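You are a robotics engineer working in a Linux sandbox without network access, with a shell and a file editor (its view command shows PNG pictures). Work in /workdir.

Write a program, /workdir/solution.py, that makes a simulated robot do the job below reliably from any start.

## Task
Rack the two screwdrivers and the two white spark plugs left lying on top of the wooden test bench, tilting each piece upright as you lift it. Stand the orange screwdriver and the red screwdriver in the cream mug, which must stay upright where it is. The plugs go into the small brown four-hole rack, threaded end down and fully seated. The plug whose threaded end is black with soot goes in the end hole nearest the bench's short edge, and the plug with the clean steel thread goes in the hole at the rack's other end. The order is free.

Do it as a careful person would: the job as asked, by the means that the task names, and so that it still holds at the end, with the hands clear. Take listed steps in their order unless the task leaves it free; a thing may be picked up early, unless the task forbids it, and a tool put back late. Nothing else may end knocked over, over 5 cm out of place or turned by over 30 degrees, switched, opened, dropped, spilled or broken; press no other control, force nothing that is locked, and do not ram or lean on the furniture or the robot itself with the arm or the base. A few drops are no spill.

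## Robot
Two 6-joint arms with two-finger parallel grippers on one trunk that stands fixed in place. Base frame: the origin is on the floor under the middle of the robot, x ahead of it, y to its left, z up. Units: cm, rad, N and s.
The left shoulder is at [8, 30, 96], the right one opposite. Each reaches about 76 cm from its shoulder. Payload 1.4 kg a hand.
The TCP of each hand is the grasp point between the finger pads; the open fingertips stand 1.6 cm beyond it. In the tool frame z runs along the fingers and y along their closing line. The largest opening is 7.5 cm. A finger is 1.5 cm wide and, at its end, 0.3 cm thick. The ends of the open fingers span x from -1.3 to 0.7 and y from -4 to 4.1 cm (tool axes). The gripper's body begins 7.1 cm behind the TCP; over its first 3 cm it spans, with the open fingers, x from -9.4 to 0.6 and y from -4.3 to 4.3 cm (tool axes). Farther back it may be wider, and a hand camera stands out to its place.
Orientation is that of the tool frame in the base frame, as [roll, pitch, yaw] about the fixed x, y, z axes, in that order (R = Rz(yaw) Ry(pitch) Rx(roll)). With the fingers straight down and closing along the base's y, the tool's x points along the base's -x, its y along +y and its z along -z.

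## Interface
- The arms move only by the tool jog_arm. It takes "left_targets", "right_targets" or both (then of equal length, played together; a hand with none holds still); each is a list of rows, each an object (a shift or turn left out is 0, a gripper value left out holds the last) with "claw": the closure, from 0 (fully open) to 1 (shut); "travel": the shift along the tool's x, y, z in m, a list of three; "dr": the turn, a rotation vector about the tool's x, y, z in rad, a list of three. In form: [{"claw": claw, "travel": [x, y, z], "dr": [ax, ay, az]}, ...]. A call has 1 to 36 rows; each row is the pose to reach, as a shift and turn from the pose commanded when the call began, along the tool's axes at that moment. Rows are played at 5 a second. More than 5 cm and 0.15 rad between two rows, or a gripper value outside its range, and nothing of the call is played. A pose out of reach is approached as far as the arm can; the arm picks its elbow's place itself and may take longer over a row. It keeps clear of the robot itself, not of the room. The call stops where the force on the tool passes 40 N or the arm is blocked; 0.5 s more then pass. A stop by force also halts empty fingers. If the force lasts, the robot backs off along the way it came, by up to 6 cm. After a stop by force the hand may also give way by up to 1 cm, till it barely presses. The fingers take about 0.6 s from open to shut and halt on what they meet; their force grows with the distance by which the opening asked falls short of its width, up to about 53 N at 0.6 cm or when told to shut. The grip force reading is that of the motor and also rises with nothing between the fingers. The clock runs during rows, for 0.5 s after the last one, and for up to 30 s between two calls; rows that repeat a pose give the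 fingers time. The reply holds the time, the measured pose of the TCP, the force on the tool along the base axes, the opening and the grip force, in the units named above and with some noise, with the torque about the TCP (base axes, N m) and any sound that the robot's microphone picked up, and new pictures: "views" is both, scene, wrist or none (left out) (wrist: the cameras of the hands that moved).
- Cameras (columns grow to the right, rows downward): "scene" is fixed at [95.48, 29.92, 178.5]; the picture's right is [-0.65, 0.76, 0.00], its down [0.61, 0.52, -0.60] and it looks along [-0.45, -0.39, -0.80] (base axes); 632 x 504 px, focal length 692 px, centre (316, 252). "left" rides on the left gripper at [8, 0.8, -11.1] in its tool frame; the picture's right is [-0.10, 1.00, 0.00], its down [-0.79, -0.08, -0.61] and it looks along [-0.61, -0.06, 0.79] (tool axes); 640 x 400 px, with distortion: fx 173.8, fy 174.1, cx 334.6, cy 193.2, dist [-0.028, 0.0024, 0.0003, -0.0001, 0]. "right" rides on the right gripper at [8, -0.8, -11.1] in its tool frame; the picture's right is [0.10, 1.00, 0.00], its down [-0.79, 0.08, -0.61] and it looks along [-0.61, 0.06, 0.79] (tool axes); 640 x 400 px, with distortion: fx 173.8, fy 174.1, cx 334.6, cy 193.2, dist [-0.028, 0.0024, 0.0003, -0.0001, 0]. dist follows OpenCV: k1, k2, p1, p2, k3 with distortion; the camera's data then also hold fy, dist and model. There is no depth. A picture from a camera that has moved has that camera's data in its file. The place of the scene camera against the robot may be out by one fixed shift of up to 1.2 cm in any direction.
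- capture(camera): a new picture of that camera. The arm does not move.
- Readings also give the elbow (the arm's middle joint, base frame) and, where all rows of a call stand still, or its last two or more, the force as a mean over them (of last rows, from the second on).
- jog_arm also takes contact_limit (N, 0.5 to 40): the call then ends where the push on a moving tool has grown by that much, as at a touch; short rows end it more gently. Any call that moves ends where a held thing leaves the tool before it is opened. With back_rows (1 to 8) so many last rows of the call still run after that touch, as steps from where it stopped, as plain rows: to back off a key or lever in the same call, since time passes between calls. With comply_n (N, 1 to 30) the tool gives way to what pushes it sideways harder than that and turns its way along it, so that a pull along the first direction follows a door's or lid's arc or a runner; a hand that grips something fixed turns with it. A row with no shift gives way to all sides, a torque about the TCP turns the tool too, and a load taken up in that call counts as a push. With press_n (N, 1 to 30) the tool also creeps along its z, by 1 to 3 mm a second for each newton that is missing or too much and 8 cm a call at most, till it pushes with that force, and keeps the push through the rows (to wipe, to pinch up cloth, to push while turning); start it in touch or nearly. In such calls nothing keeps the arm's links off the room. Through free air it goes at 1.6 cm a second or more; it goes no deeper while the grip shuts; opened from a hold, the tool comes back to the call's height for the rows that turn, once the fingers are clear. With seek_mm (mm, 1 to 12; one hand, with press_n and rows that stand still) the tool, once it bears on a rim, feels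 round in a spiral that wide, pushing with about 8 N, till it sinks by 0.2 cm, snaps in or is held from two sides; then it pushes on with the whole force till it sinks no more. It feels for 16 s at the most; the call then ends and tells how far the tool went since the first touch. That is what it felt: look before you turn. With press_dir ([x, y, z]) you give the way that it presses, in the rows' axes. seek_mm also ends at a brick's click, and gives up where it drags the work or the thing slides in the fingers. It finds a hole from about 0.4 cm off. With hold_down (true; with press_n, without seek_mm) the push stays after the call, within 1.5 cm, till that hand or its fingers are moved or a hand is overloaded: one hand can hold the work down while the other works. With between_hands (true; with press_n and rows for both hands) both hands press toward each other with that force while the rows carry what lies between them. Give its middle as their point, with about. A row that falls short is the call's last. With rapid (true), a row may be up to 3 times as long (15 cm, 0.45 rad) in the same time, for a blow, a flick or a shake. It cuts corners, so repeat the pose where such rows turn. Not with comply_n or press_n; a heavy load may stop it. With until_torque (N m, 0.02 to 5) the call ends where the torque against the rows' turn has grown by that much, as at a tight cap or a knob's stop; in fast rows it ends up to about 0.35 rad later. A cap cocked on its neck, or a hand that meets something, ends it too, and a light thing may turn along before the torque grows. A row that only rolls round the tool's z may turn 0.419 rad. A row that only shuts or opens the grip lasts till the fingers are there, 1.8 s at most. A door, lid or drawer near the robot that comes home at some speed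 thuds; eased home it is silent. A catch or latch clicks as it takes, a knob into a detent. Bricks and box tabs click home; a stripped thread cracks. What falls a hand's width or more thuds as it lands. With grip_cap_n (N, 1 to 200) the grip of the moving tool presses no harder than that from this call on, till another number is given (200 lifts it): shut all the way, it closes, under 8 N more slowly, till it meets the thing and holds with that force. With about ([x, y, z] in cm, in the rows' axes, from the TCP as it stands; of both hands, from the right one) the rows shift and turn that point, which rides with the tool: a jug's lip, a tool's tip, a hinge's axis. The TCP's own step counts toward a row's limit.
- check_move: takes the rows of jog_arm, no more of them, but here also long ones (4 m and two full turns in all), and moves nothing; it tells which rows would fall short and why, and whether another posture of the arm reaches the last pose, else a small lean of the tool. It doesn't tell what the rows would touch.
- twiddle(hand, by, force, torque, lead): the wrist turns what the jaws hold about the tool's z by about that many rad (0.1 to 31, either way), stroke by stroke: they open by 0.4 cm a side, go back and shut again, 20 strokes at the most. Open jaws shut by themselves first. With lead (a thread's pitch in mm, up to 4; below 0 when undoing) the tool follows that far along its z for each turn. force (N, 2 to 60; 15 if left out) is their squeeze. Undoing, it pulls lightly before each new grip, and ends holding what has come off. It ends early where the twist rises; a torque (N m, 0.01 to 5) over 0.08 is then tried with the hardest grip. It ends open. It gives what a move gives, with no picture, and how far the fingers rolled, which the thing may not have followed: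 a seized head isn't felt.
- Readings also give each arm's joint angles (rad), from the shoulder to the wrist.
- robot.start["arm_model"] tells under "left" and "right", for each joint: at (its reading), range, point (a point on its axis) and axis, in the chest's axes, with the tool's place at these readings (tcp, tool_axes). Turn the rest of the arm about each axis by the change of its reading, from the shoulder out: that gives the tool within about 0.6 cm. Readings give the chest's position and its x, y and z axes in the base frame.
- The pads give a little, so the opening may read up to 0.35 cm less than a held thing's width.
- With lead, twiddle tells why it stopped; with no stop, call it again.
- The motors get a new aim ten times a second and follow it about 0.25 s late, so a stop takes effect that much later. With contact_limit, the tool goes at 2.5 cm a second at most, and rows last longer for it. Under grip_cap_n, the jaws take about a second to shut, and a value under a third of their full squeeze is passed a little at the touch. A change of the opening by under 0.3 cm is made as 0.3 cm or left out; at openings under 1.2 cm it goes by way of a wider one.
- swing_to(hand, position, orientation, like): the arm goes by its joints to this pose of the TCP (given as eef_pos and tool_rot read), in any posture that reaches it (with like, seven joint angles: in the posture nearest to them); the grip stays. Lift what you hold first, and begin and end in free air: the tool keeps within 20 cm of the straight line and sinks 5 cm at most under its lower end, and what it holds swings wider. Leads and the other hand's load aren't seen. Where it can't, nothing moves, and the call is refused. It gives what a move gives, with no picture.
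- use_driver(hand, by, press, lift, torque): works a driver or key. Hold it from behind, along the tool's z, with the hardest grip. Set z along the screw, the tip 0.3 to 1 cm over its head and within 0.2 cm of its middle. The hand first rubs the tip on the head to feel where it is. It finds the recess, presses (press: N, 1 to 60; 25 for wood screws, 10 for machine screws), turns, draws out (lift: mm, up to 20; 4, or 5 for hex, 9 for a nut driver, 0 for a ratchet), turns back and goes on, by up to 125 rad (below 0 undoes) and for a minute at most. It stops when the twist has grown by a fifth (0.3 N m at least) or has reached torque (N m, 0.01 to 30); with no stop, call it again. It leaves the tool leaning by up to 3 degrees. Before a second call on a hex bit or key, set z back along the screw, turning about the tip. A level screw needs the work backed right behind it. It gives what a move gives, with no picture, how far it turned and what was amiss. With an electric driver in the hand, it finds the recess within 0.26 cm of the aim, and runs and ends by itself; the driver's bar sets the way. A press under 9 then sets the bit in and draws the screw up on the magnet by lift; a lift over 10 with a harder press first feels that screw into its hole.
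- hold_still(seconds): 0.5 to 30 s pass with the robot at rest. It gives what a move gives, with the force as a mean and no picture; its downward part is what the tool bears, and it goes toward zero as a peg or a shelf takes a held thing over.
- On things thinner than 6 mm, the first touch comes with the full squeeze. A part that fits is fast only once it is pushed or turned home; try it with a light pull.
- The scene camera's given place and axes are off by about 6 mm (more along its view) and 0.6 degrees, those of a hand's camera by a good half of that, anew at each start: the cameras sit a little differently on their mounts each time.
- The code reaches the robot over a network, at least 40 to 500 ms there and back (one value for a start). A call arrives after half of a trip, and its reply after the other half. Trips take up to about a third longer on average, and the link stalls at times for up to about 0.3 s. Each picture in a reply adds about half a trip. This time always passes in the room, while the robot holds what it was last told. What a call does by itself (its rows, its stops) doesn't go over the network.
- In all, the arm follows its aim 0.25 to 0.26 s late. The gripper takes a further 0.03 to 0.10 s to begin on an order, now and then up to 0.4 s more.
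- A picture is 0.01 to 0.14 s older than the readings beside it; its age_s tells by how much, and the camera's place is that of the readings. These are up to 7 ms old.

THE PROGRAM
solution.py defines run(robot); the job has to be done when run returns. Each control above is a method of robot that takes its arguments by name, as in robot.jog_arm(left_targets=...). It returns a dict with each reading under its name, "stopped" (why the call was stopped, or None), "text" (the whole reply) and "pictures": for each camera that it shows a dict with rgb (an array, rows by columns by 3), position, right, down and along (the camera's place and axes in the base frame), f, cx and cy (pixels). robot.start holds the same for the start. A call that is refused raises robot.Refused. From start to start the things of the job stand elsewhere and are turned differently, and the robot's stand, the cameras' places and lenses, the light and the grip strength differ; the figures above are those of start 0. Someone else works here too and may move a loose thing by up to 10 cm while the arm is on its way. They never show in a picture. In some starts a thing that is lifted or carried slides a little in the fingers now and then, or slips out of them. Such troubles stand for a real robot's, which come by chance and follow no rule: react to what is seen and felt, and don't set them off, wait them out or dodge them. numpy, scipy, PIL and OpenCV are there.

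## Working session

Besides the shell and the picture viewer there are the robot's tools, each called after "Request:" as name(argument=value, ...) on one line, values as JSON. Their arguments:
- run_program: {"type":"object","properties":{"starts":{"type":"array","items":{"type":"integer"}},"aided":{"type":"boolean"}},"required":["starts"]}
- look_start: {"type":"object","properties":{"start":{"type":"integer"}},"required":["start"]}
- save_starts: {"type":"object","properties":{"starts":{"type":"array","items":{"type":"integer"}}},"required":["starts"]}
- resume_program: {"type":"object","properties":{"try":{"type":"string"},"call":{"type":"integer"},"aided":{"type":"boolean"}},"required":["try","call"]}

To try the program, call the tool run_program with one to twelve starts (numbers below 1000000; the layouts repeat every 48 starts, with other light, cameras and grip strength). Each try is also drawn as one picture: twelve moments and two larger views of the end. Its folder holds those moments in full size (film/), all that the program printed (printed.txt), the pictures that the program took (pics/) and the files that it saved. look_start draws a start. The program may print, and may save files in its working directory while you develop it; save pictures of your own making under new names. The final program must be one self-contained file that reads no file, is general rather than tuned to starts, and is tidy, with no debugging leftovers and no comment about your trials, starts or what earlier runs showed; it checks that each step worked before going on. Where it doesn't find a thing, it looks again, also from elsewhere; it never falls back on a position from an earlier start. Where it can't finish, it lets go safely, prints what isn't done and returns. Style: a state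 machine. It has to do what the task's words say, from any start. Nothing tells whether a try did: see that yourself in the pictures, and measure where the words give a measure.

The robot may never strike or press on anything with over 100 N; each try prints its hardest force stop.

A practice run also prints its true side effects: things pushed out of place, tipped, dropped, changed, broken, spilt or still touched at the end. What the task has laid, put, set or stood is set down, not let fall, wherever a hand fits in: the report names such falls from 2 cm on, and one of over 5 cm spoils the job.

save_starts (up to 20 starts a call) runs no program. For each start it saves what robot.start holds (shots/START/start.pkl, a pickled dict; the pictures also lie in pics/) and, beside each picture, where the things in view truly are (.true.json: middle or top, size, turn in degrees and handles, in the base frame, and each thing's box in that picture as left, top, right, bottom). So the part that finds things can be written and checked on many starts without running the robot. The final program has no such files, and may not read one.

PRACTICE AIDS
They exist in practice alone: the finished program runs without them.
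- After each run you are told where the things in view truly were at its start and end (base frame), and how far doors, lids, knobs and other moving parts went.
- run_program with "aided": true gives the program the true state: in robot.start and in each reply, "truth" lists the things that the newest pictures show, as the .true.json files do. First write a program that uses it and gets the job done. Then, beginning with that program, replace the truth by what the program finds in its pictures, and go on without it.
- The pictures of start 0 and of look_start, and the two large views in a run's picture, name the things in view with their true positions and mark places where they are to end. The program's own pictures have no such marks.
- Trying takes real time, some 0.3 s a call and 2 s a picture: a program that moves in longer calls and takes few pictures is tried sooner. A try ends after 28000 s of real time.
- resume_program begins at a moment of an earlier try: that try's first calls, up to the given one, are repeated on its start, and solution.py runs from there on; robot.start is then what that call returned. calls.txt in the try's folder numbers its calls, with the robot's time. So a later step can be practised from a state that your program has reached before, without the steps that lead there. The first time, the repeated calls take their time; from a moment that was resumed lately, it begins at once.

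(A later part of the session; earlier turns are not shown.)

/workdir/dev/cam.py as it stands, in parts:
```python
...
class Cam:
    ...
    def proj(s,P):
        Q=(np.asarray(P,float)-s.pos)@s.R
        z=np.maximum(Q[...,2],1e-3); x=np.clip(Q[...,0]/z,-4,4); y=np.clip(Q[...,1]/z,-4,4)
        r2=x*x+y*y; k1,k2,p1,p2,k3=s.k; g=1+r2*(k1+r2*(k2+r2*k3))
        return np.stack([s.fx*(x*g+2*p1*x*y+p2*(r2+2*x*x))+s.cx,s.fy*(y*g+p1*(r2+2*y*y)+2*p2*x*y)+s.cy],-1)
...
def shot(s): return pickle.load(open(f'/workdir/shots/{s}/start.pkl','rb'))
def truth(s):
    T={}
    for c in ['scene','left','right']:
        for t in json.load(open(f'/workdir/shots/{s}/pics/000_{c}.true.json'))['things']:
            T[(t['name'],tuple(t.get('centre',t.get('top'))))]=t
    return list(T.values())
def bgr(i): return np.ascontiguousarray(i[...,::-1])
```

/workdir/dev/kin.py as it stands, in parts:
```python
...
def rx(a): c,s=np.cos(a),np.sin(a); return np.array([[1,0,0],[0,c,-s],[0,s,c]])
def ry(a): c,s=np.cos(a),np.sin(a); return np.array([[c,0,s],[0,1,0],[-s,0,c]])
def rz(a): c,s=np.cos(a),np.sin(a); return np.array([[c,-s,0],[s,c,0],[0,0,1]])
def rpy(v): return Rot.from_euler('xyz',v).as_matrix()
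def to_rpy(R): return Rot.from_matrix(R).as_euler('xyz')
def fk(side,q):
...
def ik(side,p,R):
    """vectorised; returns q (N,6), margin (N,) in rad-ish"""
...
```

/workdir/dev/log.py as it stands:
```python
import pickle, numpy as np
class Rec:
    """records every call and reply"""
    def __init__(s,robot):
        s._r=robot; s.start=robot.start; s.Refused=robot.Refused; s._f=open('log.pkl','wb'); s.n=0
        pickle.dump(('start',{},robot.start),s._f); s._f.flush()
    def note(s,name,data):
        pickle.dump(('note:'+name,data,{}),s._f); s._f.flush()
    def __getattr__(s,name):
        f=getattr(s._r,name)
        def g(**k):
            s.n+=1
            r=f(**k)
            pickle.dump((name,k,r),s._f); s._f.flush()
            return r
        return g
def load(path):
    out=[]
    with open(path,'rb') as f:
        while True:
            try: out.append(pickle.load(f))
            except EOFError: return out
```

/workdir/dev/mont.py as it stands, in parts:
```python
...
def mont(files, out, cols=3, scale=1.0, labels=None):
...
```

View /workdir/dev/m1.png

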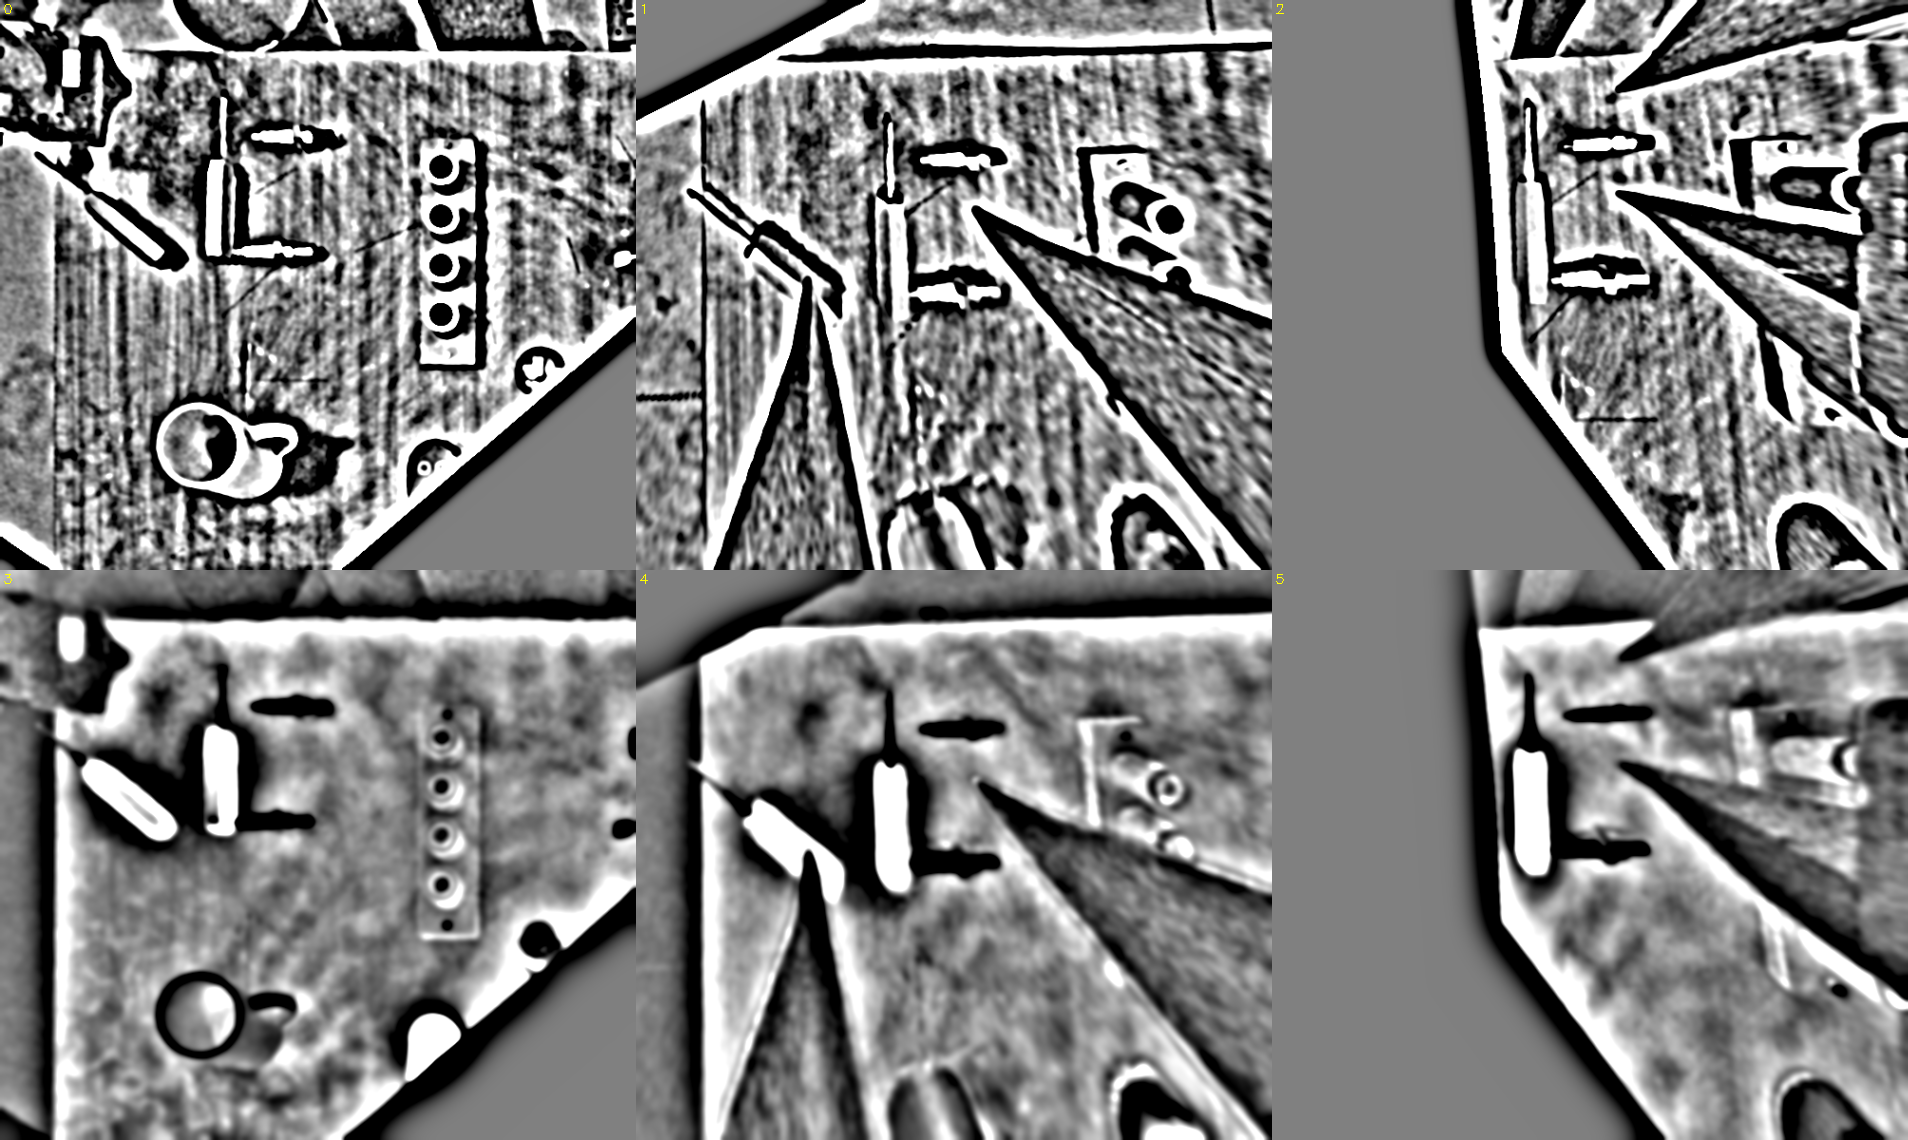

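```bash
cd /workdir; python3 - <<'E'
import sys; sys.path.insert(0,'dev')
from cam import *
for s in range(36):
    T=truth(s); m=[t for t in T if t['name']=='mug'][0]; y=np.radians(m['yaw'])
    c=np.array(m['centre'][:2])-1.85*np.array([np.cos(y),np.sin(y)])
    h=np.array([t for t in T if t['name'].startswith('fourth')][0]['top'][:2])
    print(s,c.round(1),'R %.1f L %.1f'%(np.linalg.norm(c-[6,-30]),np.linalg.norm(c-[6,30])),'rel far hole',(c-h).round(1),m['size'],[t['size'] for t in T if 'screw' in t['name']])
E
python3 - <<'E'
import cv2
a=cv2.imread('/workdir/shots/29/pics/000_scene.png')[0:240,280:560]
b=cv2.imread('/workdir/shots/10/pics/000_scene.png')[80:320,300:580]
c=cv2.imread('/workdir/shots/18/pics/000_scene.png')[40:280,0:280]
d=cv2.imread('/workdir/shots/27/pics/000_scene.png')[20:260,230:510]
import numpy as np
M=np.vstack([np.hstack([a,b]),np.hstack([c,d])]); M=(255*(M/255.)**0.7).astype(np.uint8)
cv2.imwrite('/workdir/dev/m1.png',cv2.resize(M,None,fx=3,fy=3,interpolation=cv2.INTER_CUBIC))
E
```

```text
0 [ 79.  -14.4] R 74.7 L 85.5 rel far hole [ 14.5 -21.4] [11.6, 7.8, 9.5] [[3.0, 17.0, 2.6], [3.0, 17.0, 2.6]]
1 [75.6 -8.3] R 72.9 L 79.5 rel far hole [ 11.1 -25.3] [11.6, 7.8, 9.5] [[3.0, 17.0, 2.6], [3.0, 17.0, 2.6]]
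2 [ 74.6 -14.7] R 70.3 L 81.9 rel far hole [  5.1 -31.7] [11.6, 7.8, 9.5] [[3.0, 17.0, 2.6], [3.0, 17.0, 2.6]]
3 [66.6  7.7] R 71.4 L 64.5 rel far hole [ 2.1 -9.3] [11.6, 7.8, 9.5] [[3.0, 17.0, 2.6], [3.0, 17.0, 2.6]]
4 [72.3 -5.7] R 70.7 L 75.3 rel far hole [  7.8 -17.7] [11.6, 7.8, 9.5] [[3.0, 17.0, 2.6], [3.0, 17.0, 2.6]]
5 [ 82.  -19.2] R 76.8 L 90.6 rel far hole [ 17.5 -16.2] [11.6, 7.8, 9.5] [[3.0, 17.0, 2.6], [3.0, 17.0, 2.6]]
6 [ 77.5 -14.6] R 73.1 L 84.3 rel far hole [ 13.  -31.6] [11.6, 7.8, 9.5] [[3.0, 17.0, 2.6], [3.0, 17.0, 2.6]]
7 [71.   1.1] R 72.1 L 71.1 rel far hole [  6.5 -15.9] [11.6, 7.8, 9.5] [[3.0, 17.0, 2.6], [3.0, 17.0, 2.6]]
8 [75.3 -2.2] R 74.7 L 76.5 rel far hole [  5.8 -19.2] [11.6, 7.8, 9.5] [[3.0, 17.0, 2.6], [3.0, 17.0, 2.6]]
9 [76.3 -6.8] R 74.0 L 79.3 rel far hole [ 11.8 -23.8] [11.6, 7.8, 9.5] [[3.0, 17.0, 2.6], [3.0, 17.0, 2.6]]
10 [ 72.4 -22.1] R 66.8 L 84.4 rel far hole [  7.9 -34.1] [11.6, 7.8, 9.5] [[3.0, 17.0, 2.6], [3.0, 17.0, 2.6]]
11 [72.6 -3.9] R 71.5 L 74.7 rel far hole [  3.1 -20.9] [11.6, 7.8, 9.5] [[3.0, 17.0, 2.6], [3.0, 17.0, 2.6]]
12 [76.7 -0.6] R 76.6 L 77.0 rel far hole [ 12.2 -17.6] [11.6, 7.8, 9.5] [[3.0, 17.0, 2.6], [3.0, 17.0, 2.6]]
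13 [74.2  3.1] R 75.8 L 73.3 rel far hole [  4.7 -13.9] [11.6, 7.8, 9.5] [[3.0, 17.0, 2.6], [3.0, 17.0, 2.6]]
14 [ 74.5 -18.5] R 69.4 L 83.9 rel far hole [ 10.  -35.5] [11.6, 7.8, 9.5] [[3.0, 17.0, 2.6], [3.0, 17.0, 2.6]]
15 [66.4  5.4] R 70.0 L 65.3 rel far hole [  1.9 -11.6] [11.6, 7.8, 9.5] [[3.0, 17.0, 2.6], [3.0, 17.0, 2.6]]
16 [ 79.2 -13.4] R 75.0 L 85.1 rel far hole [ 14.7 -30.4] [11.6, 7.8, 9.5] [[3.0, 17.0, 2.6], [3.0, 17.0, 2.6]]
17 [ 72.  -15.2] R 67.7 L 80.0 rel far hole [  7.5 -27.2] [11.6, 7.8, 9.5] [[3.0, 17.0, 2.6], [3.0, 17.0, 2.6]]
18 [73.5 -4. ] R 72.3 L 75.6 rel far hole [  9. -16.] [11.6, 7.8, 9.5] [[3.0, 17.0, 2.6], [3.0, 17.0, 2.6]]
19 [78.8  4.4] R 80.5 L 77.1 rel far hole [ 14.3 -12.6] [11.6, 7.8, 9.5] [[3.0, 17.0, 2.6], [3.0, 17.0, 2.6]]
20 [76.1 -8.1] R 73.5 L 79.8 rel far hole [  6.6 -20.1] [11.6, 7.8, 9.5] [[3.0, 17.0, 2.6], [3.0, 17.0, 2.6]]
21 [ 68.6 -18. ] R 63.7 L 78.9 rel far hole [  4.1 -30. ] [11.6, 7.8, 9.5] [[3.0, 17.0, 2.6], [3.0, 17.0, 2.6]]
22 [75.5 -9.6] R 72.4 L 80.0 rel far hole [ 11.  -21.6] [11.6, 7.8, 9.5] [[3.0, 17.0, 2.6], [3.0, 17.0, 2.6]]
23 [ 79.7 -10.1] R 76.3 L 83.9 rel far hole [ 15.2 -17.1] [11.6, 7.8, 9.5] [[3.0, 17.0, 2.6], [3.0, 17.0, 2.6]]
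24 [70.3  1. ] R 71.4 L 70.6 rel far hole [  5.8 -11. ] [11.6, 7.8, 9.5] [[3.0, 17.0, 2.6], [3.0, 17.0, 2.6]]
25 [ 78.6 -11.3] R 75.0 L 83.5 rel far hole [ 14.1 -18.3] [11.6, 7.8, 9.5] [[3.0, 17.0, 2.6], [3.0, 17.0, 2.6]]
26 [ 80.2 -17.1] R 75.3 L 87.9 rel far hole [ 15.7 -14.1] [11.6, 7.8, 9.5] [[3.0, 17.0, 2.6], [3.0, 17.0, 2.6]]
27 [66.3 -1.9] R 66.5 L 68.2 rel far hole [  1.8 -13.9] [11.6, 7.8, 9.5] [[3.0, 17.0, 2.6], [3.0, 17.0, 2.6]]
28 [75.4  6.2] R 78.3 L 73.3 rel far hole [  5.9 -10.8] [11.6, 7.8, 9.5] [[3.0, 17.0, 2.6], [3.0, 17.0, 2.6]]
29 [ 79.9 -12.4] R 76.0 L 85.2 rel far hole [ 15.4 -19.4] [11.6, 7.8, 9.5] [[3.0, 17.0, 2.6], [3.0, 17.0, 2.6]]
30 [76.2  5.5] R 78.7 L 74.3 rel far hole [  6.7 -11.5] [11.6, 7.8, 9.5] [[3.0, 17.0, 2.6], [3.0, 17.0, 2.6]]
31 [ 82.1 -18.8] R 77.0 L 90.4 rel far hole [ 17.6 -15.8] [11.6, 7.8, 9.5] [[3.0, 17.0, 2.6], [3.0, 17.0, 2.6]]
32 [ 82.1 -24.6] R 76.3 L 93.7 rel far hole [ 17.6 -21.6] [11.6, 7.8, 9.5] [[3.0, 17.0, 2.6], [3.0, 17.0, 2.6]]
33 [72.4  3. ] R 74.1 L 71.7 rel far hole [  7.9 -14. ] [11.6, 7.8, 9.5] [[3.0, 17.0, 2.6], [3.0, 17.0, 2.6]]
34 [73.8  0.8] R 74.4 L 73.8 rel far hole [  9.3 -16.2] [11.6, 7.8, 9.5] [[3.0, 17.0, 2.6], [3.0, 17.0, 2.6]]
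35 [ 81.9 -21.9] R 76.3 L 91.9 rel far hole [ 17.4 -18.9] [11.6, 7.8, 9.5] [[3.0, 17.0, 2.6], [3.0, 17.0, 2.6]]
```

View /workdir/dev/m1.png

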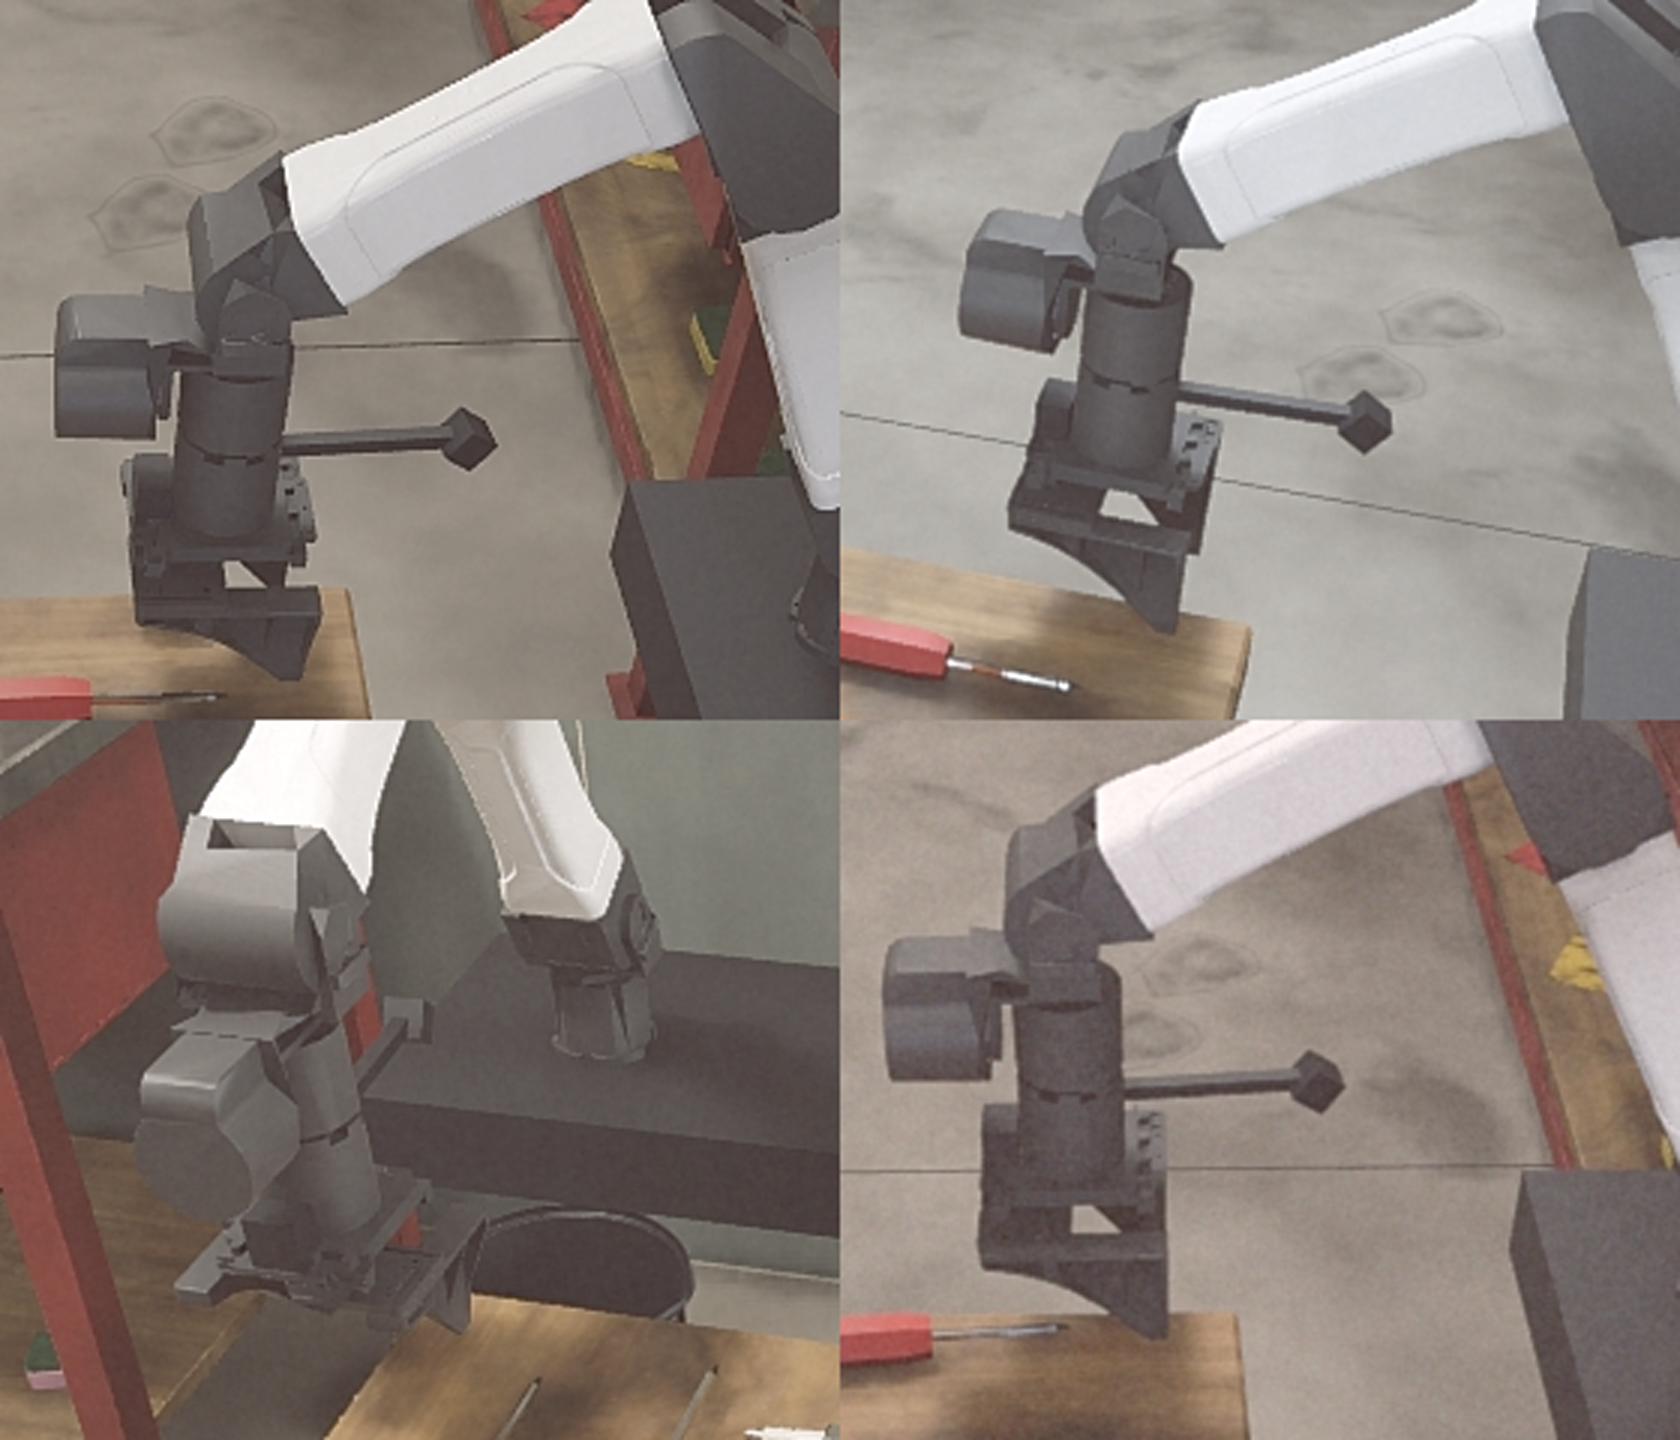

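```bash
cd /workdir; python3 - <<'E'
import sys; sys.path.insert(0,'dev')
from cam import *; from mont import mont
import itertools
ims=[]
def box(x,y,z):
    P=np.array(list(itertools.product(x,y,z)),float)
    E=[(i,j) for i in range(8) for j in range(i) if bin(i^j).count('1')==1]
    return P,E
for s in [29,10,18,27,34,23,21,14,25]:
    d=shot(s); c=Cam(d['pictures']['scene']); p=np.array(d['right_eef_pos']); R=rpy(d['right_tool_rot'])
    ctr=c.proj(p+R@[-1,0,-9]); k=4; x0,y0=int(ctr[0]-80),int(ctr[1]-80)
    im=cv2.warpAffine(bgr(c.rgb),np.float32([[k,0,-x0*k],[0,k,-y0*k]]),(640,640),flags=cv2.INTER_CUBIC)
    im=(255*(im/255.)**0.6).astype(np.uint8)
    for b,col in [(box([-9.4,0.6],[-4.3,4.3],[-10.1,-7.1]),(0,255,0)),(box([-1.3,.7],[-4,4.1],[0,1.6]),(0,0,255)),(box([7.5,10.5],[-2.3,.7],[-13.5,-10.5]),(255,0,0)),(box([-9,.7],[-6.7,6.7],[-7.1,-5]),(0,255,255))]:
        uv=(c.proj(p+b[0]@R.T)-[x0,y0])*k
        for i,j in b[1]: cv2.line(im,tuple(uv[i].astype(int)),tuple(uv[j].astype(int)),col,1)
    ims.append(im)
mont(ims,'dev/m1.png',3,1)
E
```

```text
(no output)
```

View /workdir/dev/m1.png

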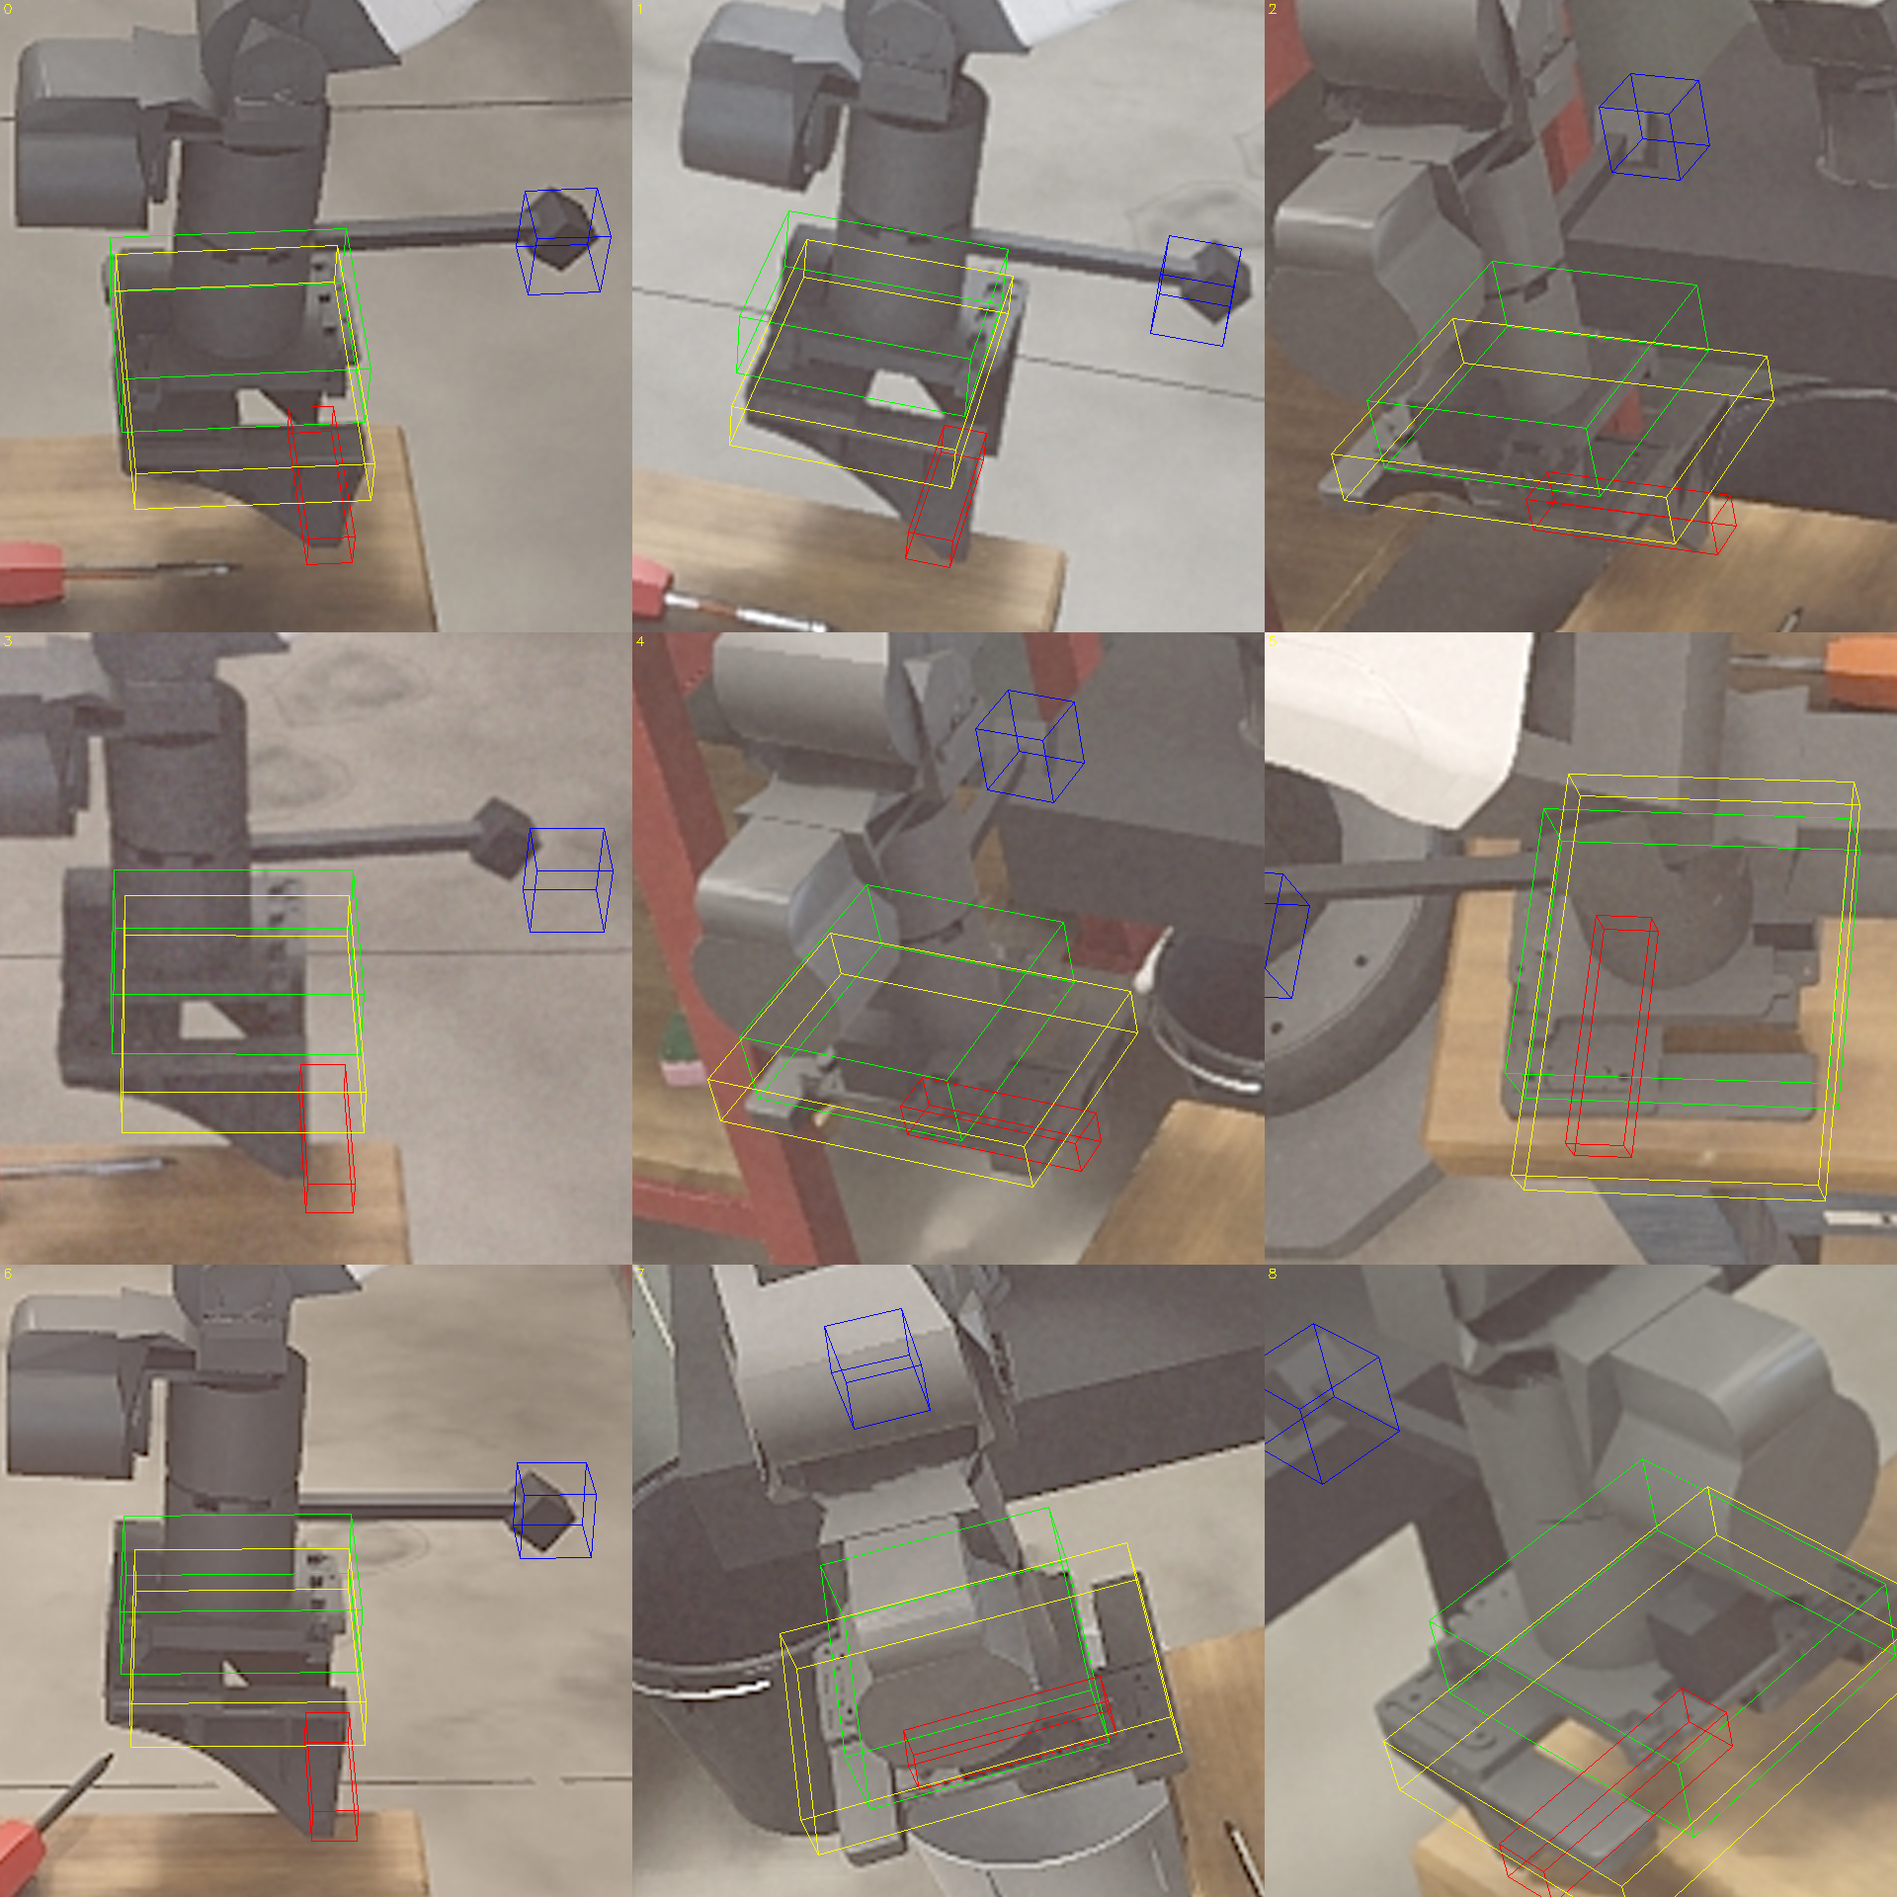

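```bash
cd /workdir; cat > solution.py <<'E'
import sys, os
sys.path.insert(0,'/workdir/dev')
from kin import *
from log import Rec
DOWN=np.diag([-1.,1,-1])
HAND=np.array([[x,y,z] for x,yy,z in [(-1.3,4.1,1.6),(.7,4.1,1.6),(-9.4,6.5,-6.3),(.7,6.5,-6.3),(10.5,2,-11),(10.5,2,-13.5),(-14,3,-14),(-14,3,-20)] for y in (-yy,yy)])
def run(robot):
    rb=Rec(robot)
    T={t['name']:t for t in robot.start['truth']}
    H=np.array(T['first plug rack hole']['top']); mug=np.array(T['mug']['centre'])
    rng=np.random.default_rng(int(robot.start['pictures']['scene']['position'][0]*100))
    def clear(p,R,m=3):
        P=p+HAND@R.T; P=np.vstack([P,(P[:,None]+P[None]).reshape(-1,3)/2])
        h=np.full(len(P),88.6)
        h[(abs(P[:,1]-H[1])<5)&(P[:,0]>H[0]-5)]=89.6
        h[np.linalg.norm(P[:,:2]-mug[:2],axis=1)<10]=96
        h[np.linalg.norm(P[:,:2]-H[:2]-[22.5,11],axis=1)<7]=97
        h[(P[:,1]>H[1]+15)&(P[:,0]>H[0]-9)]=108
        return (P[:,2]-h).min()>m
    def sw(side,p,R):
        return rb.swing_to(hand=side,position=list(map(float,p)),orientation=list(map(float,to_rpy(R))))
    up=[dict(travel=[0.01*i,0,-0.03*i]) for i in range(1,5)]
    rb.jog_arm(left_targets=up,right_targets=up)
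    park={s:fk(s,[-0.45,-0.3,1.8,1.2,1.571,0])[:2] for s in ('left','right')}
    for s in park: sw(s,*park[s])
    rb.capture(camera='scene')
    for side in ('right','left'):
        q0=ik(side,*park[side])[0][0]; n=0
        while n<22:
            kind=n%3
            if kind==0:
                p=np.array([rng.uniform(42,58),H[1]+rng.uniform(-35,-8),rng.uniform(93,98)])
                R=rz(rng.uniform(-3.2,3.2))@ry(rng.uniform(-.5,.5))@rx(rng.uniform(-.3,.3))@DOWN
            elif kind==1:
                p=H+[15*rng.integers(2),0,rng.uniform(9.5,13)]
                R=rz(rng.uniform(-1,1))@ry(-rng.uniform(.95,1.15))@DOWN
            else:
                p=mug+[rng.uniform(-6,0),rng.uniform(-4,4),rng.uniform(14,20)]
                if rng.random()<0.02: p=np.array([rng.uniform(55,68),H[1]-rng.uniform(5,20),105])
                R=rz(rng.uniform(-1,1))@ry(-rng.uniform(1.2,1.75))@DOWN
            q,lim,reach=ik(side,p,R)
            if lim[0]<0.05 or reach[0]<0.3 or not clear(p,R): 
                if rng.random()<0.0005: n+=1
                continue
            q=q[0]
            ok=all(clear(*fk(side,q0+(q-q0)*t)[:2],m=2) for t in np.linspace(0,1,20))
            if not ok:
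                hi=(q0+q)/2; hi[1]-=0.5
                if not all(clear(*fk(side,a+(hi-a)*t)[:2],m=2) for t in np.linspace(0,1,20) for a in (q0,q)): continue
                sw(side,*fk(side,hi)[:2])
            r=sw(side,p,R); r=rb.hold_still(seconds=0.5); rb.capture(camera=side); q0=q; n+=1
            print(side,n,p.round(1),q.round(2),(np.delete(r[side+'_joint angles'],2)-q).round(3))
        hi=q0.copy(); hi[1]-=0.5; sw(side,*fk(side,hi)[:2]); sw(side,*park[side])
    rb.capture(camera='scene')
E
```

```text
(no output)
```

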